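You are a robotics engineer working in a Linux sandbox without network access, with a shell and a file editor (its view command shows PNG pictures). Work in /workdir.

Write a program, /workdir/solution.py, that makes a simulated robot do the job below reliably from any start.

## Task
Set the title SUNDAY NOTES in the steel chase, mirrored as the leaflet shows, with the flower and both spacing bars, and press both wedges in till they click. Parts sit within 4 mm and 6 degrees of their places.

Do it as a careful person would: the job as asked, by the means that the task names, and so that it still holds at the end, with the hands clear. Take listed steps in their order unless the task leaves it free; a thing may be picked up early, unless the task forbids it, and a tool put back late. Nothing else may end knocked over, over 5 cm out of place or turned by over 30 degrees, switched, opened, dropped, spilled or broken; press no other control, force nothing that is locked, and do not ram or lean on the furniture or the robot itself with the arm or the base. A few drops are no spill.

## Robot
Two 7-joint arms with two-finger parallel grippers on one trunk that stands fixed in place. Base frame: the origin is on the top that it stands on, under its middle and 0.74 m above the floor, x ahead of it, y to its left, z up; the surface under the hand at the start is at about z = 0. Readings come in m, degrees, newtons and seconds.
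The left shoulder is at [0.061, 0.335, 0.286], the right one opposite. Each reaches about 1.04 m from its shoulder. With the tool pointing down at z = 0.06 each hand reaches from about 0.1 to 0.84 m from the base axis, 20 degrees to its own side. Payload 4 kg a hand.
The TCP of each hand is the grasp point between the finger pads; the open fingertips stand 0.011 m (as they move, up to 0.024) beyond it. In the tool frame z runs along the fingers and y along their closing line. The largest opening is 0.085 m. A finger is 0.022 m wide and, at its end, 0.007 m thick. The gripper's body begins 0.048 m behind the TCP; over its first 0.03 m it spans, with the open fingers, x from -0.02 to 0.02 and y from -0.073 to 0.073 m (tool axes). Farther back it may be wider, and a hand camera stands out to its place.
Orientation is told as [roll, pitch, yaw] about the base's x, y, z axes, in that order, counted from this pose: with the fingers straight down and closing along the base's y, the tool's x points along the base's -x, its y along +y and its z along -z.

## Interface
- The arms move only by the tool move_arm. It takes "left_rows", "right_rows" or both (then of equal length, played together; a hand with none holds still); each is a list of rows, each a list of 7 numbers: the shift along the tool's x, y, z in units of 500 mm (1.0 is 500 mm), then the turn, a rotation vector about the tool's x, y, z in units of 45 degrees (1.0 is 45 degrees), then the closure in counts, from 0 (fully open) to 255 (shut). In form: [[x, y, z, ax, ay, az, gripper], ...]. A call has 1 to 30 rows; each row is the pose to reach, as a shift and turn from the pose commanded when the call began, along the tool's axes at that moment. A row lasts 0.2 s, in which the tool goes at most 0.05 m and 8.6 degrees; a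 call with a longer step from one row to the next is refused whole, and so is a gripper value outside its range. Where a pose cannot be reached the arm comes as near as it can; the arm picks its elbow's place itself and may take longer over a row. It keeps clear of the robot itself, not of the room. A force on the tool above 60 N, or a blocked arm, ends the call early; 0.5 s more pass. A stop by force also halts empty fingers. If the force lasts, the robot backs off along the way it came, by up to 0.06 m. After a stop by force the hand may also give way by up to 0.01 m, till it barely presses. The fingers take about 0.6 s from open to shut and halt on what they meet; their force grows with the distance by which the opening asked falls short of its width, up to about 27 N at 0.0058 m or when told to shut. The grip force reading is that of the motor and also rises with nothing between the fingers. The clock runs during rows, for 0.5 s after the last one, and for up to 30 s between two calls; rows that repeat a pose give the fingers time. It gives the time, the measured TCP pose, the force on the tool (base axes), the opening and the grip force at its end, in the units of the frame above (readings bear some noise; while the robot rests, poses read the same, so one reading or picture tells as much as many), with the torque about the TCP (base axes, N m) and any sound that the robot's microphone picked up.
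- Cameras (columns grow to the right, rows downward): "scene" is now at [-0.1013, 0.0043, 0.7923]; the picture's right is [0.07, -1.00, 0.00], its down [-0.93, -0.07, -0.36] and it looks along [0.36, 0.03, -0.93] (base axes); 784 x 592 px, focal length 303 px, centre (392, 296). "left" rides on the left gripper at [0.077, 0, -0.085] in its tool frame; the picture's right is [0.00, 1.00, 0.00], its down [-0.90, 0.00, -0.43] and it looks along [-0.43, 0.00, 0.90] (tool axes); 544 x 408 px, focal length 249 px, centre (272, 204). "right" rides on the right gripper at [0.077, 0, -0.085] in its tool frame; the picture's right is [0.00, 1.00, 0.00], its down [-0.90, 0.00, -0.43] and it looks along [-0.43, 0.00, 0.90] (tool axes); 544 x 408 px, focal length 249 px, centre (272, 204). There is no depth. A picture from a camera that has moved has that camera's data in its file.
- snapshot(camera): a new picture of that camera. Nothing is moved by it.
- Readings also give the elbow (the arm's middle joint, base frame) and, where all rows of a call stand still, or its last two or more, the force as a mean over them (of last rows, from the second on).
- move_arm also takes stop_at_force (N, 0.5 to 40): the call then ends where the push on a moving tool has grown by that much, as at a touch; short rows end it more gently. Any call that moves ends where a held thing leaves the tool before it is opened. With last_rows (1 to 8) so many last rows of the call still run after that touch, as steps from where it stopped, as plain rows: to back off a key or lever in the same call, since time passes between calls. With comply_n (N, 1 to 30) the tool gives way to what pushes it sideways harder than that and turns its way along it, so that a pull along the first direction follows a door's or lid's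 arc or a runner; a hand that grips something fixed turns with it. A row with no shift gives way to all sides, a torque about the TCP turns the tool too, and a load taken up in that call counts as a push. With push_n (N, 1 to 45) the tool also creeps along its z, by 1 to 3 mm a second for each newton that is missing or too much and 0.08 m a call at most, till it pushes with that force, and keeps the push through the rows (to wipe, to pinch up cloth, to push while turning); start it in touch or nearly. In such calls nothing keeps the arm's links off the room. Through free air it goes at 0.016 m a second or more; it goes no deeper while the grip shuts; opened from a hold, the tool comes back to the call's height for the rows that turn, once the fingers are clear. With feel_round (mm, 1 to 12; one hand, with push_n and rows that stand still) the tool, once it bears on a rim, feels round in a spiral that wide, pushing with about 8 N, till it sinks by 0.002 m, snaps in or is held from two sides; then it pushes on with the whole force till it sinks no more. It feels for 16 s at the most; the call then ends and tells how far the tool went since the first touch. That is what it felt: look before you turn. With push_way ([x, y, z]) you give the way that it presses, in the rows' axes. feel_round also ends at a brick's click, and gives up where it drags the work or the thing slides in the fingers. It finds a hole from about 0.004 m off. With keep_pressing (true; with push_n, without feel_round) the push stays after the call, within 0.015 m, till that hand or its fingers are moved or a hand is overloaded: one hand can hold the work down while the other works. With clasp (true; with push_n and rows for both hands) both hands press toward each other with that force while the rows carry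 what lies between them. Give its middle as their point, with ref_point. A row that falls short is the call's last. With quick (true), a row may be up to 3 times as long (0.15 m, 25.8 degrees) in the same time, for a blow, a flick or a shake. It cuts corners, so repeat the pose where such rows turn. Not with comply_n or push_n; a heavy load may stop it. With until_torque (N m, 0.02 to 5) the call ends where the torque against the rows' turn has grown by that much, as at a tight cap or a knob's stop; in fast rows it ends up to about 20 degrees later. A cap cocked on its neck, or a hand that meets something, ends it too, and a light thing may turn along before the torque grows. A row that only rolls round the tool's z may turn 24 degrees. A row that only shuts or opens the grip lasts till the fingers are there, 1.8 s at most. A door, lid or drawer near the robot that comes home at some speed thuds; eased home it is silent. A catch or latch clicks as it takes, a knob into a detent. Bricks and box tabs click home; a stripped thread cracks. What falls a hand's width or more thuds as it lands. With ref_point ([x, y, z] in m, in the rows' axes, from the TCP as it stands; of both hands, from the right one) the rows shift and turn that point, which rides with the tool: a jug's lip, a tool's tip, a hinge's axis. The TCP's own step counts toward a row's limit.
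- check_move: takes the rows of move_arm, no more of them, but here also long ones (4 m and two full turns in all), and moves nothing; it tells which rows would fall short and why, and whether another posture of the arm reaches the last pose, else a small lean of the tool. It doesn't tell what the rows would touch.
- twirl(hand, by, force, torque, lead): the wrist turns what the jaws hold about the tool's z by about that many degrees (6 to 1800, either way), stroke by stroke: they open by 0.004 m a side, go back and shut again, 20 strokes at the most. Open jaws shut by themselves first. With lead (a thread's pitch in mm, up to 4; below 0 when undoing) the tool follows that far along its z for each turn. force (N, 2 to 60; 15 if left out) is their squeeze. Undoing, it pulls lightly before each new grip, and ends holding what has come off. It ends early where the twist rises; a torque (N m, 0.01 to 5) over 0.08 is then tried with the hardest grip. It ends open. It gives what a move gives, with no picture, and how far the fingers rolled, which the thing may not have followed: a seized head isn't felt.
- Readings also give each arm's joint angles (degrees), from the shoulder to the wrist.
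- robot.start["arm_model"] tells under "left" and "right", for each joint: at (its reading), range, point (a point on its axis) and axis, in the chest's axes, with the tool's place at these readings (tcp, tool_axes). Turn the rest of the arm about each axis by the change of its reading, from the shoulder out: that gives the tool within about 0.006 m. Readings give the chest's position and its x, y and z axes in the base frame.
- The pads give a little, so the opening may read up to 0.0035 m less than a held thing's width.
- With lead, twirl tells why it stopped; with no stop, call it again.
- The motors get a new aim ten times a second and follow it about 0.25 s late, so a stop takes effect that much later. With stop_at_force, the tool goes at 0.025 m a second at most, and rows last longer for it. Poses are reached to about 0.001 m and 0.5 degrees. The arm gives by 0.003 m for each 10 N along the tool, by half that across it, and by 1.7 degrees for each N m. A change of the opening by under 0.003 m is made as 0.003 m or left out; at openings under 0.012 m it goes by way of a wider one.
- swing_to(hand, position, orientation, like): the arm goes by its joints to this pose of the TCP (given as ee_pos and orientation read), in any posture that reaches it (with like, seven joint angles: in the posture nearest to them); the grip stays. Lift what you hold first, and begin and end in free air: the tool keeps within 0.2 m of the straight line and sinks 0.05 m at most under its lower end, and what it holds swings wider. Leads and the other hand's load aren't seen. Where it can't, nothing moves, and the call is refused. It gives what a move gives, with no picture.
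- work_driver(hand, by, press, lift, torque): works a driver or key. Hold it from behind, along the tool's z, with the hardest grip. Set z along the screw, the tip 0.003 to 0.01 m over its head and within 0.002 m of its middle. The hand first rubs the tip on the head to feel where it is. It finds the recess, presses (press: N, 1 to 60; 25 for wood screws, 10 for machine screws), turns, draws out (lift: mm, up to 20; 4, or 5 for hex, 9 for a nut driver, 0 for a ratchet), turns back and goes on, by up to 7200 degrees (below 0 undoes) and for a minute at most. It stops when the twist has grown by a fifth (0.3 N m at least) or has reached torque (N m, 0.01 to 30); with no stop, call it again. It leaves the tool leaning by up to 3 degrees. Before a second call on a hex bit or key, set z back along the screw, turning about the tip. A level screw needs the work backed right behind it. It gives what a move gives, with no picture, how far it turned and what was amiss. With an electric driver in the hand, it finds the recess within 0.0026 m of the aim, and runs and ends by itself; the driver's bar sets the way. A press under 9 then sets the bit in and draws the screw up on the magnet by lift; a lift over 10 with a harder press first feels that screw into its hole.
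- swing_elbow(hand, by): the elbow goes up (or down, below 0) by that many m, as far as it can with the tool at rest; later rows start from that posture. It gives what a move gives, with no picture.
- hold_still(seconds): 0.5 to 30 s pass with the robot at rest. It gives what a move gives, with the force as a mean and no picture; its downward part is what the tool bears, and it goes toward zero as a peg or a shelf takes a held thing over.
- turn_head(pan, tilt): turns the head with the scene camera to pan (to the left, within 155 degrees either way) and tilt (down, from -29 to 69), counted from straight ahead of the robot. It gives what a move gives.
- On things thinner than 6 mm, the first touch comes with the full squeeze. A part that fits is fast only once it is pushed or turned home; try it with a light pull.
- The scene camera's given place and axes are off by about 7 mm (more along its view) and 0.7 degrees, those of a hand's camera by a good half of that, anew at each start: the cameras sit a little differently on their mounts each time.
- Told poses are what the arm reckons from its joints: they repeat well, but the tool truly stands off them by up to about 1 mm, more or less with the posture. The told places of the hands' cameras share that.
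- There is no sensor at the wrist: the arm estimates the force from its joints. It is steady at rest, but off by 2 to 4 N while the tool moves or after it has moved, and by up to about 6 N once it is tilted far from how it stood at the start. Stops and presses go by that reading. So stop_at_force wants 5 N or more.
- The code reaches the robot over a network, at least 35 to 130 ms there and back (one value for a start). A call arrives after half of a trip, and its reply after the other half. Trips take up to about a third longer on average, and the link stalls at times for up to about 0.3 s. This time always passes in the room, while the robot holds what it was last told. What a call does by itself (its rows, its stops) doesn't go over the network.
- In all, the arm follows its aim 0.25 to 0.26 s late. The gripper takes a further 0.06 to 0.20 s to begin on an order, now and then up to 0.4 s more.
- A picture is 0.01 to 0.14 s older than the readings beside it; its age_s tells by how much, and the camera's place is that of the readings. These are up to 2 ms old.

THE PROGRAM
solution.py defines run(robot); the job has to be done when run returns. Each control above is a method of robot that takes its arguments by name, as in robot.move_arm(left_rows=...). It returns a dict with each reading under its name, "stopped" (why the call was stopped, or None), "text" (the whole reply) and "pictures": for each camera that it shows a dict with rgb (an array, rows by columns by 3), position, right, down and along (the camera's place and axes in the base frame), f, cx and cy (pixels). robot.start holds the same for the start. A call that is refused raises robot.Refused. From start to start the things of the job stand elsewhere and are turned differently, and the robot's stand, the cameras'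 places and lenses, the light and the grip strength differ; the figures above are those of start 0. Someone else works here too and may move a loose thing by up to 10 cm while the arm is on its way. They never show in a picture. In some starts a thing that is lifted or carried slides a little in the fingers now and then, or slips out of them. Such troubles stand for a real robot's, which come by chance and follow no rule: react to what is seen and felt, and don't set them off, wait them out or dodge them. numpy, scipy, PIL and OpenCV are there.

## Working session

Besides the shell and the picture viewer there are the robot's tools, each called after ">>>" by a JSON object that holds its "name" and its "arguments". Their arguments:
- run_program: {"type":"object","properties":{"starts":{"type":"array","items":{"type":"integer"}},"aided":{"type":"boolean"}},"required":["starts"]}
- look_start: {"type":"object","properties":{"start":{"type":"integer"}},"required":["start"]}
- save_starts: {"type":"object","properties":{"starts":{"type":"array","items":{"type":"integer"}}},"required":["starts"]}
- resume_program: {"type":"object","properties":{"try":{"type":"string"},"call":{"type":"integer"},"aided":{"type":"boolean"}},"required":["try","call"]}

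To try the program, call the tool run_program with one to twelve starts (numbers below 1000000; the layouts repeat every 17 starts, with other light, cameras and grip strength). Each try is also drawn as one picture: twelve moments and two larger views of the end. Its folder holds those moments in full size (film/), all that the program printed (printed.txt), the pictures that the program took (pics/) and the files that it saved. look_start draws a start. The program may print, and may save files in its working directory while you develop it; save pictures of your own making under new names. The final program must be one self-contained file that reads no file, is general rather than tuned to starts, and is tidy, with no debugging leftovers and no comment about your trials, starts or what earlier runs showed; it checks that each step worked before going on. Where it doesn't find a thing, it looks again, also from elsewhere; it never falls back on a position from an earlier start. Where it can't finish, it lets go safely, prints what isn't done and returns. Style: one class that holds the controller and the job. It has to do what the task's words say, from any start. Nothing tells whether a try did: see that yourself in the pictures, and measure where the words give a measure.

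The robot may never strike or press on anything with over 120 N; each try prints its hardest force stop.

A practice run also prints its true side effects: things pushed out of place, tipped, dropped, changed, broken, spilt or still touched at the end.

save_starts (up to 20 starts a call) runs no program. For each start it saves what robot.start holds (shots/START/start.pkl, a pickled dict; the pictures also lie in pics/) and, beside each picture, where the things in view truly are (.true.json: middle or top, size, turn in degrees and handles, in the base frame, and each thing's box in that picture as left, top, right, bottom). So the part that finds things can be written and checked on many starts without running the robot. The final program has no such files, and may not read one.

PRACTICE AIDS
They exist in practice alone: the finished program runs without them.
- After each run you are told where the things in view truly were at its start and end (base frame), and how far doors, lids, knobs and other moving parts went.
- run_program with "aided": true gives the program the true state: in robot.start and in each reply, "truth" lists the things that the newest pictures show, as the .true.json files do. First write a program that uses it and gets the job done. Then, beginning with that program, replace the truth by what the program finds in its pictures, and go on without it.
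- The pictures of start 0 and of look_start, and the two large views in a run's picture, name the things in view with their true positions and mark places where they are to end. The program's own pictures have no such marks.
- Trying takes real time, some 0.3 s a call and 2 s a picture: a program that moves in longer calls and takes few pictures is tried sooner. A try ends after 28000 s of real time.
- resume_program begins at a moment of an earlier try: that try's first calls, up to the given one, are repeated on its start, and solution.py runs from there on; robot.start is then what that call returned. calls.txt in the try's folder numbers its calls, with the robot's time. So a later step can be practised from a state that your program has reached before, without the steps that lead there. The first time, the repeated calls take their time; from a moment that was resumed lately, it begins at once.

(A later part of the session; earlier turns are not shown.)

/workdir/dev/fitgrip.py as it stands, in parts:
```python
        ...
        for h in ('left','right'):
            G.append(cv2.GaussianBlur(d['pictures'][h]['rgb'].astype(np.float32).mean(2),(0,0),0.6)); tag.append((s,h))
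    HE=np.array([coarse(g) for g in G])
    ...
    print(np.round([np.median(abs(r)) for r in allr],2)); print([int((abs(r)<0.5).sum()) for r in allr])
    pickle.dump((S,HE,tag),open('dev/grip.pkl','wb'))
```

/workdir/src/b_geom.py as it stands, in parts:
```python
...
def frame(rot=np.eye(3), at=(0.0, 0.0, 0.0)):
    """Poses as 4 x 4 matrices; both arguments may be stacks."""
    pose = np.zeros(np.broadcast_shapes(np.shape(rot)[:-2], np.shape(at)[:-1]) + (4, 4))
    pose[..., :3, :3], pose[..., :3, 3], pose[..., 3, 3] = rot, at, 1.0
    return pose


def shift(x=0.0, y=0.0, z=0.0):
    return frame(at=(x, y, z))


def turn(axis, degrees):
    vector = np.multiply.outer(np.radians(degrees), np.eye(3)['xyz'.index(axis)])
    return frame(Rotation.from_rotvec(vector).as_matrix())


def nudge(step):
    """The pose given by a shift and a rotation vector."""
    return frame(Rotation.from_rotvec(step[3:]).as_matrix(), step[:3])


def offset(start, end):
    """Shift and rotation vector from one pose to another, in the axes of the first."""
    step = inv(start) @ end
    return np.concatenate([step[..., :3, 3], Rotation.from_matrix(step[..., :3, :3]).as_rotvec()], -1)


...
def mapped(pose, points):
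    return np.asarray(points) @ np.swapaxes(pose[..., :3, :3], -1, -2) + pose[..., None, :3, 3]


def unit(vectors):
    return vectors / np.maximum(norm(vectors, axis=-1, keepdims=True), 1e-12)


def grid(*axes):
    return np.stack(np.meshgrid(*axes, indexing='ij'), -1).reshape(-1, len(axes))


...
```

View /workdir/dev/m1.png

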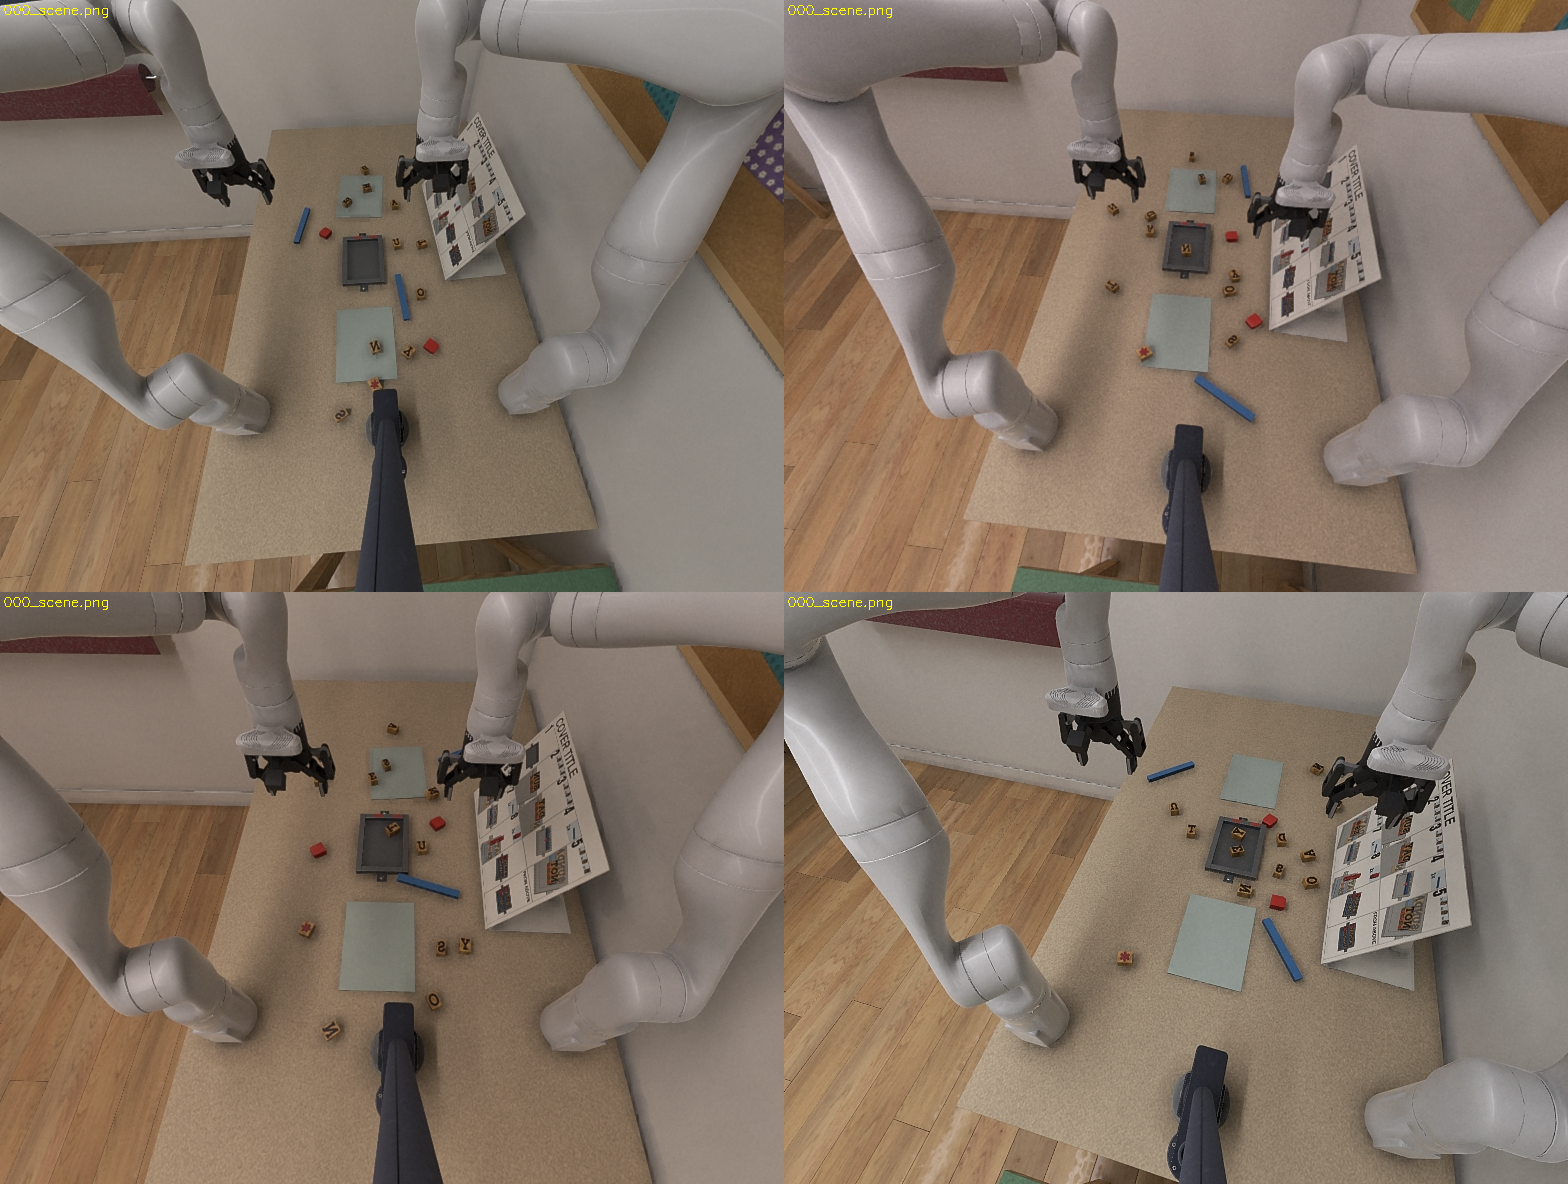

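```bash
cd /workdir && cat > src/a_head.py <<'EOF'
"""Sets SUNDAY NOTES in the chase, step by step as the leaflet shows, and locks it with both wedges.

Lengths are in metres, angles in degrees, poses are 4 x 4 matrices in the base frame. The chase's own frame lies on
the table under its middle: x points away from the red marks, y towards the leaflet. A part that sits in its place has
the same axes as the chase.
"""
from types import SimpleNamespace as Record

import cv2
import numpy as np
from numpy.linalg import inv, norm
from scipy.ndimage import map_coordinates
from scipy.spatial.transform import Rotation

HANDS = ('left', 'right')

# The robot.
UPPER_ARM, FOREARM, WRIST_LENGTH, FINGER_LINK, FULL_OPENING = 0.4208, 0.3143, 0.3095, 0.0572, 0.0853
LIMIT_MARGIN = (8, 4, 8, 6, 8, 3, 9)
FINGERS_DOWN = np.diag([-1.0, 1.0, -1.0, 1.0])
CAMERA_MOUNT = np.array([[0, -0.90279, -0.43009, 0.077], [1, 0, 0, 0], [0, -0.43009, 0.90279, -0.085], [0, 0, 0, 1]])
# Edges of one half of the open gripper that its camera sees (tool frame).
GRIPPER_EDGES = 1e-3 * np.array([
    [(10.79, 42.61, 7.94), (10.79, 48.49, 8.05)], [(-6.43, 42.5, 10), (6.73, 42.5, 10.04)],
    [(-10.03, 42.5, -19.43), (-9.97, 42.5, 6.2)], [(7.89, 55.67, -10.02), (7.98, 55.69, -22.21)],
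    [(11.29, 8.19, -49.4), (11.35, 14.27, -49.43)], [(10.89, 0.62, -51.12), (10.91, 6.58, -49.53)],
    [(14.13, 26, -53.46), (13.63, 31.92, -46.5)], [(8.08, 61.25, -32.36), (8.07, 65.98, -34.09)],
    [(12.05, 74.48, -39.44), (13.47, 72.44, -45.9)]])

# The chase, and the table that it is screwed to (chase frame).
POCKET, OUTSIDE, RIM, FLOOR = (0.0771, 0.05075), (0.0907, 0.0644), 0.016, 0.004
RED_MARKS = (((-0.0883, 0.0225), (-0.0801, 0.0467)), ((-0.0883, -0.0279), (-0.0801, -0.0037)))
TABLE = ((-0.72, -0.37), (0.73, 0.475))
LEAFLET_WIDTH, LEAFLET_LENGTH, LEAFLET_LEAN = 0.42, 0.297, 27

# Colours: mixes of the logarithms of red, green and blue, each relative to the table's colour.
TONES = {'light': (0.3, 0.5, 0.2), 'dark': (-0.3, -0.5, -0.2), 'red': (1, -1, 0), 'wood': (1, 0, -1),
         'blue': (-1, 0, 1), 'paper': (-1.5, 0.5, 2)}
EOF
cat > src/d_vision.py <<'EOF'


# ---------------------------------------------------------------- pictures

def make_view(picture):
    rot = Rotation.from_matrix(np.transpose([picture['right'], picture['down'], picture['along']])).as_matrix()
    logs = np.log(cv2.GaussianBlur(picture['rgb'].astype(np.float32), (0, 0), 0.7) + 5)
    return Record(pose=frame(rot, picture['position']), f=picture['f'], logs=logs, cover=[], tones={},
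                  centre=np.array([picture['cx'], picture['cy']]) - 0.5)


def tone(view, name):
    if name not in view.tones:
        view.tones[name] = view.logs @ np.float32(TONES[name])
    return view.tones[name]


def project(view, points):
    local = (points - view.pose[:3, 3]) @ view.pose[:3, :3]
    return local[..., :2] / np.maximum(local[..., 2:], 1e-3) * view.f + view.centre


def ground(view, pixels, height):
    """Where the rays through some pixels come down to a given height."""
    flat = (np.asarray(pixels) - view.centre) / view.f
    rays = flat @ view.pose[:3, :2].T + view.pose[:3, 2]
    return view.pose[:3, 3] + rays * (height - view.pose[2, 3]) / np.minimum(rays[..., 2:], -1e-3)


def sample(image, pixels):
    return map_coordinates(image, [pixels[..., 1], pixels[..., 0]], order=1, mode='nearest')


def visible(view, points, boxes=()):
    """Which points lie in the picture, hidden neither by the robot nor by one of the boxes."""
    pixels, eye = project(view, points), view.pose[:3, 3]
    seen = ((pixels > 2) & (pixels < np.array(view.logs.shape[1::-1]) - 3)).all(-1)
    for pose, half, rounding in [*view.cover, *boxes]:
        start, ray = (eye - pose[:3, 3]) @ pose[:3, :3], (points - eye) @ pose[:3, :3] + 1e-12
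        middle, width = -start / ray, np.add(half, rounding) / np.abs(ray)
        enter, leave = (middle - width).max(-1), (middle + width).min(-1)
        seen &= (enter > leave) | (enter > 0.995) | (leave < 0)
    return seen


def table_colour(view, points, boxes=()):
    """The commonest colour at some points of the table."""
    pixels = np.round(project(view, points[visible(view, points, boxes)])).astype(int)
    logs = view.logs[pixels[:, 1], pixels[:, 0]]
    hues = logs - logs.mean(1, keepdims=True)
    alike = norm(hues[:, None] - hues[::max(1, len(hues) // 100)], axis=2) < 0.05
    return np.median(logs[alike[:, alike.sum(0).argmax()]], 0)


def rectangle(low, high, height=0.0):
    return np.array([(low[0], low[1], height), (high[0], low[1], height),
                     (high[0], high[1], height), (low[0], high[1], height)])


def along(segments, spacing, margin=0.1):
    """Points and directions along line segments."""
    points, ways = [], []
    for start, end in segments:
        count = max(1, int(round(norm(end - start) / spacing)))
        points.append(start + np.outer(margin + (1 - 2 * margin) * (np.arange(count) + 0.5) / count, end - start))
        ways.append(np.tile(unit(end - start), (count, 1)))
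    return np.concatenate(points), np.concatenate(ways)


def around(corners, spacing):
    return along(zip(corners, np.roll(corners, -1, 0)), spacing)


def silhouette(view, pose, corners):
    """The corners of a convex body that bound it in a view, counter-clockwise as seen."""
    pixels = project(view, mapped(pose, corners)).astype(np.float32)
    return corners[cv2.convexHull(pixels, clockwise=True, returnPoints=False)[:, 0]]


def find_edges(view, pose, name, points, ways, reach):
    """For model points, the nearby picture edges where a tone is higher on the left: pixels, normals, strengths."""
    pixels = project(view, mapped(pose, points))
    tangents = unit(project(view, mapped(pose, points + 1e-4 * ways)) - pixels)
    normals = tangents[:, ::-1] * (1, -1)
    steps = np.arange(-reach - 1, reach + 1.01, 0.5)
    lines = pixels[:, None] + normals[:, None] * steps[:, None]
    profile = sum(sample(tone(view, name), lines + tangents[:, None] * side) for side in (-1, 0, 1)) / 3
    if name in ('light', 'dark'):
        sign = 1 if name == 'light' else -1
        profile = sign * np.exp(sign * (profile - profile.mean(1, keepdims=True)))
    slope = profile[:, 2:] - profile[:, :-2]
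    best = 1 + (slope * (1 - 0.3 * (steps[1:-1] / reach) ** 2))[:, 1:-1].argmax(1)
    before, peak, after = (slope[np.arange(len(best)), best + side] for side in (-1, 0, 1))
    found = steps[best + 1] + np.clip(0.25 * (before - after) / np.minimum(before - 2 * peak + after, -1e-6), -1, 1)
    return pixels + normals * found[:, None], normals, peak


def fit_edges(views, model, pose, sigma, reaches, boxes=(), prior=None):
    """Moves a model till its edges lie on those in the pictures.

    model(view, pose) lists (tone, points, directions); sigma tells how far the pose may stray from the prior, along
    and about the prior's axes. Returns the pose and the share of the points in sight that lie on an edge.
    """
    prior = pose if prior is None else prior
    for reach in reaches:
        sets, total = [], 0
        for view in views:
            for name, points, ways in model(view, pose):
                seen = visible(view, mapped(pose, points), boxes)
                pixels, normals, strength = find_edges(view, pose, name, points[seen], ways[seen], reach)
                clear = strength > WEAKEST_EDGE
                sets.append((view, points[seen][clear], pixels[clear], normals[clear]))
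                total += seen.sum()
        if total < 8:
            return pose, 0.0
        for _ in range(3):
            trials = np.concatenate([[pose], pose @ PROBES])
            misses = np.concatenate([((project(view, mapped(trials, points)) - pixels) * normals).sum(-1)
                                     for view, points, pixels, normals in sets], 1)
            strays = offset(prior, trials) / sigma
            weights = 1 / np.sqrt(1 + (misses[0] / max(0.5, reach / 4)) ** 2) / max(1.0, reach / 3)
            errors = np.concatenate([misses * weights, strays], 1)
            pose = pose @ nudge(-1e-5 * np.linalg.lstsq((errors[1:] - errors[0]).T, errors[0], rcond=None)[0])
    return pose, (np.abs(misses[0]) < 1.0).sum() / total


PROBES = np.array([nudge(step) for step in 1e-5 * np.eye(6)])
WEAKEST_EDGE = 0.025


def camera_mount(view):
    """A hand camera's true place on the tool, from how it sees the open gripper."""
    points, ways = along(np.concatenate([GRIPPER_EDGES[:, ::-1], GRIPPER_EDGES * (1, -1, 1)]), 0.001)
    view = Record(**{**vars(view), 'pose': CAMERA_MOUNT, 'cover': []})
    normals = unit(project(view, points + 1e-4 * ways) - project(view, points))[:, ::-1] * (3, -3)
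    shifts = grid(*[np.arange(-0.0135, 0.014, 0.0015)] * 3)
    pixels = project(view, points[::2] + shifts[:, None])
    dark = cv2.GaussianBlur(tone(view, 'dark'), (0, 0), 1.3)
    contrast = np.clip(sample(dark, pixels + normals[::2]) - sample(dark, pixels - normals[::2]), -0.5, 0.7)
    pose, share = fit_edges([view], lambda *_: [('dark', points, ways)], shift(*shifts[contrast.mean(1).argmax()]),
                            np.array([0.005] * 3 + [0.006] * 3), (5, 3, 2, 2), prior=np.eye(4))
    return inv(pose) @ CAMERA_MOUNT, share


def chase_edges(view, pose):
    body = np.concatenate([rectangle(np.negative(OUTSIDE), OUTSIDE, height) for height in (0, RIM)])
    return [('blue', *around(silhouette(view, pose, body), 0.004)),
            ('dark', *around(rectangle(np.negative(POCKET), POCKET, RIM), 0.004)),
            *[('red', *around(rectangle(*mark, RIM), 0.004)) for mark in RED_MARKS]]


def find_chase(view):
    """The chase in a wide view: a dark grey rectangle on the table's colour, with red marks at one end."""
    places = grid(np.arange(-0.1, 1.0, 0.004), np.arange(-0.8, 0.8, 0.004), [0.01]).reshape(-1, 400, 3)
    blue, light = (sample(tone(view, name), project(view, places)) for name in ('blue', 'light'))
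    seen = visible(view, places)
    steel = np.float32(seen & (blue > 0.12) & (light < -0.2))
    table = np.float32(seen & (np.abs(blue) < 0.12) & (light > -0.5))
    patch = grid(*[np.arange(-32, 33) * 0.004] * 2, [0]).reshape(65, 65, 3)
    best = (0, None)
    for yaw in range(0, 180, 6):
        beyond = (np.abs(mapped(turn('z', -yaw), patch)[..., :2]) - OUTSIDE).max(-1)
        inner, outer = np.float32(beyond < 0), np.float32((beyond > 0.004) & (beyond < 0.02))
        score = cv2.filter2D(steel, -1, inner / inner.sum()) * cv2.filter2D(table, -1, outer / outer.sum())
        if score.max() > best[0]:
            best = score.max(), shift(*places.reshape(-1, 3)[score.argmax(), :2]) @ turn('z', yaw)
    if best[0] < 0.3:
        return None
    sigma = np.array([0.01, 0.01, 0.002, 0.003, 0.003, 0.1])
    fits = [fit_edges([view], chase_edges, best[1] @ turn('z', yaw), sigma, (3, 2))[0] for yaw in (0, 180)]
    marks = np.concatenate([around(rectangle(*mark, RIM), 0.004)[0] for mark in RED_MARKS])
    return max(fits, key=lambda pose: sample(tone(view, 'red'), project(view, mapped(pose, marks))).mean())


def find_leaflet(view, chase):
    """The pose of the middle of the leaflet's lower edge; its y axis points behind the leaflet."""
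    lean = turn('x', 90 - LEAFLET_LEAN)
    points, ways = around(mapped(lean, rectangle((-LEAFLET_WIDTH / 2, 0), (LEAFLET_WIDTH / 2, LEAFLET_LENGTH))), 0.02)
    inward = 0.008 * np.cross(lean[:3, 2], ways)
    guesses = grid(np.arange(-0.25, 0.25, 0.008), np.arange(0.1, 0.4, 0.008), [0], np.arange(-30, 31, 3))
    poses = chase @ frame(at=guesses[:, :3]) @ turn('z', guesses[:, 3])
    inside, outside = (sample(tone(view, 'paper'), project(view, mapped(poses, points + side * inward)))
                       for side in (1, -1))
    score = np.clip(inside - outside, -0.2, 0.4).mean(1)
    return fit_edges([view], lambda *_: [('paper', points, ways)], poses[score.argmax()],
                     np.array([0.02, 0.02, 0.002, 0.01, 0.01, 0.1]), (4, 3, 2))
EOF
cat > dev/lib.py <<'EOF'
import pickle, json, glob, sys, time
for f in sorted(glob.glob('/workdir/src/[a-d]_*.py')): exec(compile(open(f).read(),f,'exec'))
np.set_printoptions(suppress=True,linewidth=170,precision=4)
def shot(s): return pickle.load(open(f'/workdir/shots/{s}/start.pkl','rb'))
def draw(im,view,pts,col=(0,255,0),sc=1):
    for p in project(view,pts): cv2.circle(im,tuple(np.round((p+0.5)*sc-0.5).astype(int).tolist()),1 if sc>1 else 0,col,-1)
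EOF
cat > dev/t1.py <<'EOF'
exec(open('/workdir/dev/lib.py').read())
S,HE,tag=pickle.load(open('dev/grip.pkl','rb'))
ims=[]
for s in range(57):
    d=shot(s); t=time.time()
    out=[]
    for h in HANDS:
        m,sh=camera_mount(make_view(d['pictures'][h]))
        e=offset(CAMERA_MOUNT,m)-HE[tag.index((s,h))]
        out+=[round(sh,2),round(abs(e[:3]).max()*1e3,2),round(abs(e[3:]).max()*1e3,1)]
    t1=time.time()-t; t=time.time()
    v=make_view(d['pictures']['scene'])
    v.logs=v.logs-table_colour(v,grid(np.arange(0,0.55,0.015),np.arange(-0.3,0.3,0.015),[0]))
    c=find_chase(v); t2=time.time()-t; t=time.time()
    l,sh=find_leaflet(v,c); t3=time.time()-t
    o=offset(c,l)
    print(s,[float(x) for x in out],c[:3,3].round(3),round(np.degrees(np.arctan2(c[1,0],c[0,0])),1),o[:3].round(3),np.degrees(o[5]).round(1),round(sh,2),'%.2f %.2f %.2f'%(t1,t2,t3))
    im=d['pictures']['scene']['rgb'][:,:,::-1].copy()
    for n,p,w in chase_edges(v,c): draw(im,v,mapped(c,p),(0,0,255) if n=='red' else (0,255,0))
    draw(im,v,mapped(c,around(rectangle(*TABLE),0.005)[0]),(255,0,0))
    lean = turn('x', 90 - LEAFLET_LEAN)
    draw(im,v,mapped(l@lean,around(rectangle((-LEAFLET_WIDTH / 2, 0), (LEAFLET_WIDTH / 2, LEAFLET_LENGTH)), 0.003)[0]),(255,0,255))
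    ims.append(im[20:500,60:720])
for k in range(3):
    a=(ims[:17]+[ims[17]])[k*6:k*6+6]
    cv2.imwrite(f'dev/m{k+1}.png',np.vstack([np.hstack(a[:3]),np.hstack(a[3:])]))
EOF
python dev/t1.py
```

```text
0 [0.99, 1.16, 8.1, 0.94, 0.4, 4.9] [ 0.317  0.037 -0.001] -90.6 [0.054 0.262 0.   ] 0.7 0.71 0.17 0.28 0.57
1 [0.97, 0.05, 0.2, 1.0, 0.09, 0.7] [ 0.304  0.054 -0.003] -90.1 [-0.094  0.252 -0.001] -2.4 0.67 0.12 0.29 0.41
2 [1.0, 0.24, 2.8, 0.98, 0.31, 2.2] [ 0.253  0.307 -0.002] -90.0 [-0.064  0.243 -0.   ] -3.2 0.61 0.13 0.28 0.55
3 [0.99, 0.19, 1.2, 0.98, 0.18, 2.4] [ 0.321 -0.047  0.   ] -90.2 [0.034 0.246 0.004] 3.1 0.5 0.12 0.28 0.40
4 [0.98, 0.35, 2.6, 0.99, 0.25, 1.7] [0.495 0.048 0.   ] -179.6 [-0.109  0.24  -0.001] 3.0 0.49 0.12 0.27 0.50
5 [0.91, 3.56, 24.8, 0.93, 0.08, 0.9] [ 0.59   0.042 -0.003] -179.9 [0.045 0.241 0.   ] -3.9 0.56 0.12 0.27 0.41
6 [0.94, 0.27, 3.3, 0.95, 1.76, 12.1] [ 0.303  0.145 -0.002] -90.3 [ 0.013  0.214 -0.001] -13.1 0.72 0.12 0.27 0.39
7 [1.0, 0.09, 1.0, 0.93, 0.27, 3.0] [ 0.512  0.04  -0.   ] -179.9 [ 0.033  0.247 -0.001] -1.3 0.54 0.13 0.27 0.56
8 [0.99, 0.06, 0.4, 0.97, 0.2, 1.4] [0.255 0.057 0.001] -90.3 [0.014 0.264 0.002] -0.1 0.51 0.12 0.27 0.42
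9 [0.98, 0.1, 1.2, 0.96, 0.13, 1.7] [ 0.306 -0.051 -0.002] -89.4 [-0.07  0.25  0.  ] 0.0 0.76 0.12 0.28 0.53
10 [1.0, 0.12, 1.2, 0.92, 0.12, 0.9] [ 0.298  0.002 -0.002] -90.1 [-0.02   0.259 -0.   ] 0.8 0.6 0.12 0.28 0.41
11 [0.95, 0.56, 3.8, 0.97, 0.05, 0.6] [ 0.261  0.141 -0.003] -90.0 [-0.067  0.253 -0.001] -0.1 0.72 0.12 0.28 0.52
12 [0.96, 0.2, 1.2, 0.92, 0.11, 1.3] [ 0.311  0.062 -0.001] -89.9 [-0.038  0.249  0.   ] 1.5 0.58 0.12 0.27 0.39
13 [0.96, 0.13, 1.2, 0.98, 0.2, 2.6] [ 0.323  0.146 -0.001] -89.7 [0.015 0.24  0.001] -1.8 0.75 0.12 0.28 0.39
14 [0.98, 0.17, 1.1, 0.98, 0.09, 1.2] [0.61  0.049 0.002] -179.5 [0.071 0.246 0.001] -2.3 0.54 0.12 0.28 0.54
15 [0.93, 0.14, 0.9, 1.0, 0.11, 1.5] [ 0.301 -0.051 -0.003] -89.7 [-0.098  0.24  -0.001] 3.8 0.68 0.12 0.28 0.40
16 [0.92, 0.16, 1.8, 0.98, 0.12, 2.1] [ 0.308  0.159 -0.002] -89.8 [0.002 0.244 0.001] 1.1 0.69 0.13 0.28 0.42
17 [0.99, 0.13, 1.1, 0.97, 0.46, 5.0] [ 0.306  0.041 -0.003] -90.3 [0.052 0.26  0.   ] 1.4 0.58 0.12 0.28 0.40
18 [0.99, 0.17, 2.1, 0.97, 0.16, 1.9] [0.314 0.065 0.   ] -90.1 [-0.093  0.253  0.002] -1.7 0.72 0.12 0.28 0.40
19 [1.0, 0.06, 0.3, 0.99, 0.05, 0.8] [ 0.249  0.296 -0.003] -89.5 [-0.063  0.245 -0.001] -3.5 0.69 0.12 0.28 0.56
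20 [0.93, 0.12, 0.9, 0.95, 0.1, 0.7] [ 0.3   -0.052 -0.001] -90.7 [0.033 0.243 0.001] 3.7 0.78 0.12 0.27 0.40
21 [1.0, 0.08, 0.7, 0.99, 0.97, 6.6] [ 0.495  0.049 -0.003] 179.6 [-0.029  0.242  0.003] 3.2 0.46 0.12 0.28 0.54
22 [0.93, 0.1, 1.0, 0.97, 0.04, 0.1] [ 0.607  0.028 -0.004] -179.8 [ 0.045  0.238 -0.   ] -4.1 0.61 0.13 0.29 0.42
23 [0.98, 0.05, 0.5, 0.93, 0.13, 0.9] [ 0.299  0.164 -0.001] -90.2 [0.014 0.212 0.   ] -13.4 0.69 0.13 0.30 0.55
24 [0.99, 0.11, 1.1, 0.96, 2.14, 14.5] [ 0.496  0.045 -0.002] -179.1 [ 0.026  0.244 -0.   ] -1.7 0.72 0.14 0.30 0.42
25 [1.0, 0.39, 2.6, 0.96, 0.37, 4.0] [ 0.252  0.045 -0.002] -89.5 [ 0.012  0.259 -0.001] 0.5 0.79 0.13 0.29 0.41
26 [0.96, 0.11, 0.8, 0.97, 0.09, 0.8] [ 0.308 -0.044 -0.005] -90.2 [-0.07   0.249  0.   ] 0.2 0.61 0.13 0.29 0.52
27 [0.98, 0.07, 0.4, 0.99, 0.11, 0.9] [ 0.321 -0.007  0.001] -91.0 [-0.02   0.265  0.002] 1.0 0.57 0.13 0.28 0.40
28 [0.89, 0.23, 1.8, 0.97, 0.15, 1.4] [ 0.267  0.15  -0.002] -90.2 [-0.068  0.255 -0.   ] -0.1 0.71 0.12 0.31 0.60
29 [0.89, 1.07, 7.0, 1.0, 0.04, 0.3] [ 0.308  0.054 -0.002] -89.8 [-0.039  0.246 -0.   ] 1.4 0.57 0.13 0.29 0.41
30 [0.91, 0.18, 1.2, 0.97, 0.13, 1.7] [ 0.296  0.147 -0.003] -89.7 [ 0.014  0.24  -0.001] -2.2 0.76 0.13 0.29 0.57
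31 [0.97, 0.19, 1.3, 0.96, 0.01, 0.3] [ 0.6    0.03  -0.001] 179.3 [0.066 0.245 0.001] -2.1 0.58 0.13 0.28 0.39
32 [0.94, 0.23, 3.5, 1.0, 0.13, 0.8] [ 0.299 -0.044 -0.   ] -89.7 [-0.1    0.242  0.   ] 4.3 0.72 0.12 0.27 0.47
33 [0.97, 0.26, 2.6, 0.98, 0.21, 2.5] [0.31  0.151 0.   ] -89.6 [0.004 0.245 0.001] 1.1 0.64 0.13 0.28 0.41
34 [1.0, 0.28, 1.9, 1.0, 0.09, 1.1] [ 0.306  0.062 -0.005] -89.5 [0.05  0.261 0.   ] 0.8 0.58 0.14 0.28 0.40
35 [0.9, 0.18, 1.8, 0.95, 0.07, 0.4] [ 0.298  0.039 -0.002] -90.6 [-0.094  0.252 -0.   ] -1.6 0.67 0.13 0.30 0.56
36 [0.99, 0.08, 0.9, 0.99, 0.17, 1.2] [ 0.267  0.31  -0.002] -90.1 [-0.063  0.245  0.   ] -3.2 0.76 0.12 0.27 0.39
37 [0.9, 0.08, 0.8, 0.95, 0.09, 1.1] [ 0.307 -0.05  -0.   ] -90.3 [0.032 0.244 0.002] 3.9 0.67 0.12 0.28 0.50
38 [1.0, 0.75, 5.1, 0.94, 0.16, 2.1] [ 0.493  0.053 -0.   ] -179.2 [-0.114  0.238  0.001] 3.2 0.67 0.12 0.28 0.40
39 [0.94, 0.15, 2.0, 0.87, 0.17, 1.4] [ 0.598  0.051 -0.001] -179.5 [ 0.05   0.242 -0.001] -3.7 0.56 0.12 0.28 0.40
40 [0.83, 3.29, 24.0, 0.95, 0.24, 3.2] [ 0.31   0.156 -0.001] -90.1 [0.014 0.213 0.001] -12.9 0.62 0.13 0.28 0.50
41 [0.99, 0.08, 0.6, 0.92, 2.87, 20.0] [ 0.49   0.045 -0.002] -179.8 [0.027 0.244 0.001] -1.0 0.64 0.13 0.28 0.41
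42 [0.98, 0.04, 0.3, 0.94, 0.05, 0.3] [ 0.26   0.053 -0.004] -89.6 [ 0.011  0.26  -0.002] 0.4 0.69 0.13 0.29 0.59
43 [0.98, 0.23, 2.8, 0.93, 0.15, 1.7] [ 0.302 -0.043 -0.003] -90.5 [-0.071  0.248 -0.   ] -0.2 0.74 0.13 0.28 0.40
44 [0.97, 0.14, 1.9, 0.98, 0.17, 1.4] [ 0.299  0.003 -0.002] -90.5 [-0.022  0.26   0.001] 0.9 0.64 0.13 0.28 0.47
45 [0.98, 0.22, 2.8, 0.93, 0.35, 4.2] [ 0.253  0.166 -0.001] -90.2 [-0.067  0.253  0.001] -0.5 0.62 0.13 0.29 0.41
46 [0.98, 0.17, 1.3, 0.99, 0.06, 0.5] [ 0.3    0.059 -0.003] -89.3 [-0.038  0.247  0.   ] 1.8 0.58 0.13 0.30 0.40
47 [0.98, 0.18, 2.3, 1.0, 0.03, 0.4] [ 0.284  0.14  -0.007] -90.5 [0.007 0.233 0.002] -2.2 0.76 0.13 0.29 0.58
48 [0.97, 0.1, 0.8, 0.99, 0.25, 1.7] [ 0.6    0.039 -0.   ] 179.9 [0.065 0.246 0.001] -2.2 0.67 0.13 0.28 0.41
49 [0.97, 0.11, 1.3, 0.94, 0.23, 1.6] [ 0.304 -0.044 -0.   ] -89.8 [-0.1    0.242  0.002] 4.0 0.71 0.12 0.28 0.54
50 [0.95, 0.12, 1.5, 0.98, 0.13, 0.9] [ 0.309  0.136 -0.001] -90.4 [ 0.003  0.245 -0.   ] 1.6 0.68 0.12 0.28 0.40
51 [0.9, 0.28, 1.5, 0.98, 0.23, 2.9] [0.314 0.059 0.001] -90.7 [0.051 0.262 0.002] 1.0 0.64 0.12 0.28 0.53
52 [0.92, 0.37, 2.5, 0.95, 0.23, 3.1] [ 0.295  0.056 -0.004] -90.4 [-0.095  0.25  -0.   ] -2.3 0.58 0.13 0.28 0.42
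53 [0.99, 0.18, 1.8, 0.98, 0.02, 0.5] [ 0.25   0.296 -0.004] -90.3 [-0.063  0.243 -0.   ] -3.3 0.56 0.13 0.28 0.40
54 [0.94, 0.2, 1.2, 0.9, 0.34, 2.1] [ 0.299 -0.041 -0.002] -90.8 [ 0.031  0.244 -0.001] 4.1 0.79 0.13 0.28 0.56
55 [1.0, 0.14, 1.4, 0.96, 0.05, 0.5] [ 0.484  0.039 -0.003] -179.9 [-0.113  0.236 -0.   ] 2.8 0.64 0.12 0.28 0.40
56 [0.97, 0.17, 2.1, 0.75, 1.07, 9.6] [0.602 0.034 0.   ] 179.7 [ 0.055  0.244 -0.001] -4.0 0.62 0.12 0.27 0.55
```

```bash
cd /workdir && ls src dev
```

```text
dev:
base.py
chasefit.pkl
fitchase.py
fitgrip.py
grip.pkl
kin0.py
kin1.py
lib.py
m1.png
m2.png
m3.png
mont.py
scenes0.png
scenes1.png
scenes2.png
t1.py
v2.py
v3.py
view.py

src:
a_head.py
b_geom.py
d_vision.py
```

View /workdir/dev/m1.png

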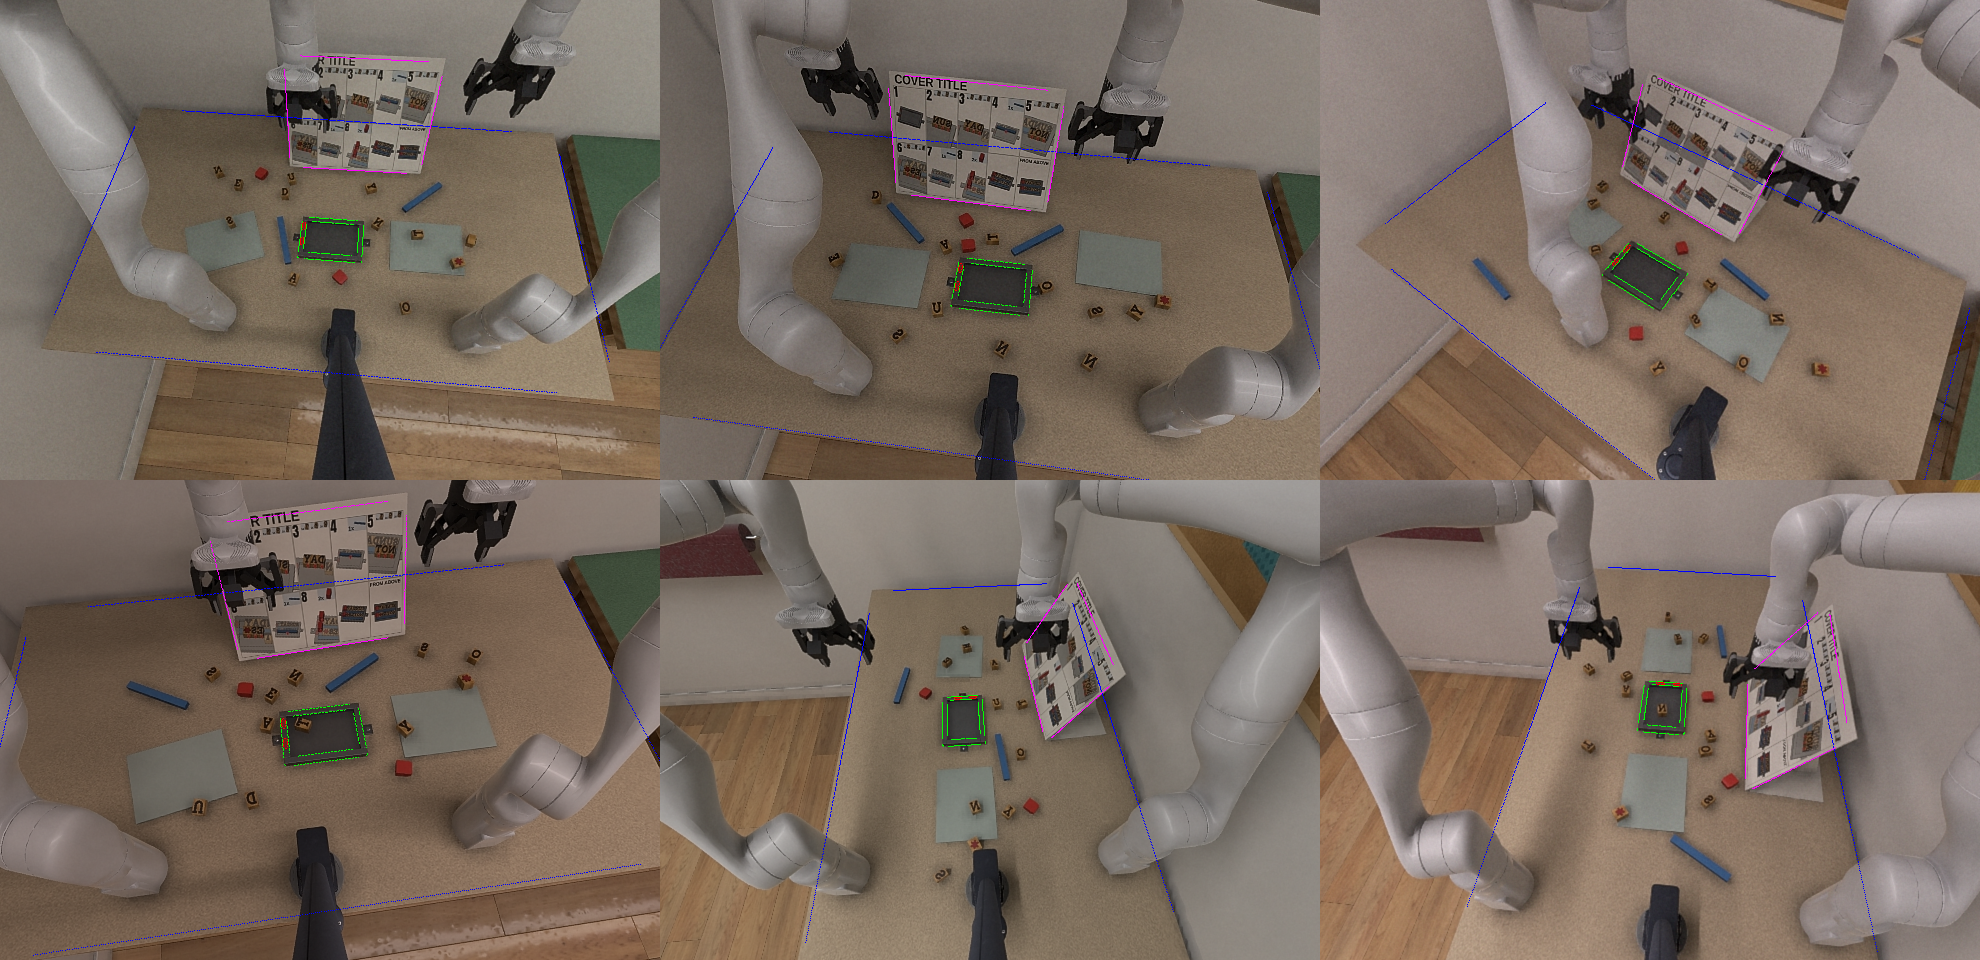

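```bash
cd /workdir && cat > dev/t2.py <<'EOF'
exec(open('/workdir/dev/lib.py').read())
V=[]
for s in range(0,57):
    d=shot(s); v=make_view(d['pictures']['scene'])
    v.logs=v.logs-table_colour(v,grid(np.arange(0,0.55,0.015),np.arange(-0.3,0.3,0.015),[0]))
    c=find_chase(v); l,sh=find_leaflet(v,c)
    if s!=21: V.append((v,l))
from scipy.optimize import minimize
def sc(x):
    W,L,A=x
    lean = turn('x', 90 - A)
    points, ways = around(mapped(lean, rectangle((-W / 2, 0), (W / 2, L))), 0.02)
    return np.mean([fit_edges([v], lambda *_: [('paper', points, ways)], l,np.array([0.02, 0.02, 0.002, 0.01, 0.01, 0.1]), (4, 2))[1] for v,l in V[::2]])
for W in (0.42,0.426):
  for L in (0.297,0.31,0.32):
    print(W,L,[round(sc((W,L,A)),2) for A in (21,23,25,27,29)])
for s in (2,3,6,16):
    for f in glob.glob(f'shots/{s}/pics/*.true.json'):
        for t in json.load(open(f))['things']:
            if 'leaflet' in t['name'] or 'manual' in t['name']: print(s,t)
EOF
python dev/t2.py
cat > dev/t3.py <<'EOF'
exec(open('/workdir/dev/lib.py').read())
S,HE,tag=pickle.load(open('dev/grip.pkl','rb'))
for s,h in ((0,'left'),(5,'left'),(6,'right'),(24,'right'),(40,'left'),(41,'right'),(56,'right')):
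    d=shot(s); m,sh=camera_mount(make_view(d['pictures'][h]))
    print(s,h,sh,offset(CAMERA_MOUNT,m)*1e3,HE[tag.index((s,h))]*1e3)
EOF
python dev/t3.py
```

```text
0.42 0.297 [np.float64(0.55), np.float64(0.6), np.float64(0.65), np.float64(0.67), np.float64(0.65)]
0.42 0.31 [np.float64(0.7), np.float64(0.71), np.float64(0.72), np.float64(0.72), np.float64(0.66)]
0.42 0.32 [np.float64(0.52), np.float64(0.56), np.float64(0.61), np.float64(0.64), np.float64(0.61)]
0.426 0.297 [np.float64(0.51), np.float64(0.54), np.float64(0.61), np.float64(0.66), np.float64(0.69)]
0.426 0.31 [np.float64(0.65), np.float64(0.67), np.float64(0.71), np.float64(0.74), np.float64(0.69)]
0.426 0.32 [np.float64(0.48), np.float64(0.51), np.float64(0.57), np.float64(0.61), np.float64(0.64)]
2 {'name': 'leaflet', 'centre': [0.592, 0.358, 0.133], 'size': [0.42, 0.193, 0.265], 'yaw': -93.0, 'tilt': 0, 'foot_top_z': [0.0, 0.265], 'box': [360, 90, 532, 262]}
2 {'name': 'leaflet', 'centre': [0.592, 0.358, 0.133], 'size': [0.42, 0.193, 0.265], 'yaw': -93.0, 'tilt': 0, 'foot_top_z': [0.0, 0.265], 'box': [308, 202, 544, 408]}
2 {'name': 'leaflet', 'centre': [0.592, 0.358, 0.133], 'size': [0.42, 0.193, 0.265], 'yaw': -93.0, 'tilt': 0, 'foot_top_z': [0.0, 0.265], 'box': [0, 195, 353, 408]}
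3 {'name': 'leaflet', 'centre': [0.641, -0.077, 0.133], 'size': [0.42, 0.193, 0.265], 'yaw': -86.0, 'tilt': 0, 'foot_top_z': [0.0, 0.265], 'box': [282, 32, 468, 202]}
3 {'name': 'leaflet', 'centre': [0.641, -0.077, 0.133], 'size': [0.42, 0.193, 0.265], 'yaw': -86.0, 'tilt': 0, 'foot_top_z': [0.0, 0.265], 'box': [271, 185, 544, 408]}
3 {'name': 'leaflet', 'centre': [0.641, -0.077, 0.133], 'size': [0.42, 0.193, 0.265], 'yaw': -86.0, 'tilt': 0, 'foot_top_z': [0.0, 0.265], 'box': [0, 199, 337, 408]}
6 {'name': 'leaflet', 'centre': [0.609, 0.116, 0.133], 'size': [0.42, 0.193, 0.265], 'yaw': -103.0, 'tilt': 0, 'foot_top_z': [0.0, 0.265], 'box': [321, 106, 492, 263]}
6 {'name': 'leaflet', 'centre': [0.609, 0.116, 0.133], 'size': [0.42, 0.193, 0.265], 'yaw': -103.0, 'tilt': 0, 'foot_top_z': [0.0, 0.265], 'box': [128, 207, 461, 408]}
6 {'name': 'leaflet', 'centre': [0.609, 0.116, 0.133], 'size': [0.42, 0.193, 0.265], 'yaw': -103.0, 'tilt': 0, 'foot_top_z': [0.0, 0.265], 'box': [0, 199, 189, 408]}
16 {'name': 'leaflet', 'centre': [0.641, 0.149, 0.133], 'size': [0.42, 0.193, 0.265], 'yaw': -89.0, 'tilt': 0, 'foot_top_z': [0.0, 0.265], 'box': [312, 92, 486, 233]}
16 {'name': 'leaflet', 'centre': [0.641, 0.149, 0.133], 'size': [0.42, 0.193, 0.265], 'yaw': -89.0, 'tilt': 0, 'foot_top_z': [0.0, 0.265], 'box': [201, 252, 529, 408]}
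16 {'name': 'leaflet', 'centre': [0.641, 0.149, 0.133], 'size': [0.42, 0.193, 0.265], 'yaw': -89.0, 'tilt': 0, 'foot_top_z': [0.0, 0.265], 'box': [0, 196, 172, 408]}
0 left 0.9879518072289156 [-0.9747  2.9799  5.7291  0.4577 12.2217  1.2049] [0.1865 3.0025 5.763  0.9347 4.1381 5.2021]
5 left 0.9076923076923077 [ 0.2425  1.1929  9.5451  3.4042  2.3149 -0.2734] [ -3.3182   0.4547   9.7634  -7.2517  27.0727 -14.0613]
6 right 0.946969696969697 [ 2.0821 -0.9911  6.0869  2.7779 -4.706   1.7274] [ 0.3192 -0.9613  6.1533  3.2824  7.3939 -4.5184]
24 right 0.9602649006622517 [ 0.6288 -0.5706  4.3312  0.0724 -9.8434  1.8894] [-1.507  -0.8157  4.3642 -2.9929  4.6704 -5.647 ]
40 left 0.8296296296296296 [ 1.3568  4.048  11.3854 -1.2055  8.3118  2.1267] [  4.6463   3.8992  11.4458  -4.7974 -15.6794  13.5016]
41 right 0.9154929577464789 [-0.1511  0.4563  6.5462 -0.1845  1.0948 -2.3002] [  2.7149   0.502    6.5553   0.3266 -18.9166   7.8507]
56 right 0.75 [-0.2236 -0.4268  5.3571  1.8176  2.5611  2.8031] [ 0.8464 -1.4207  6.1277 -7.8114 -5.5838  5.3471]
```

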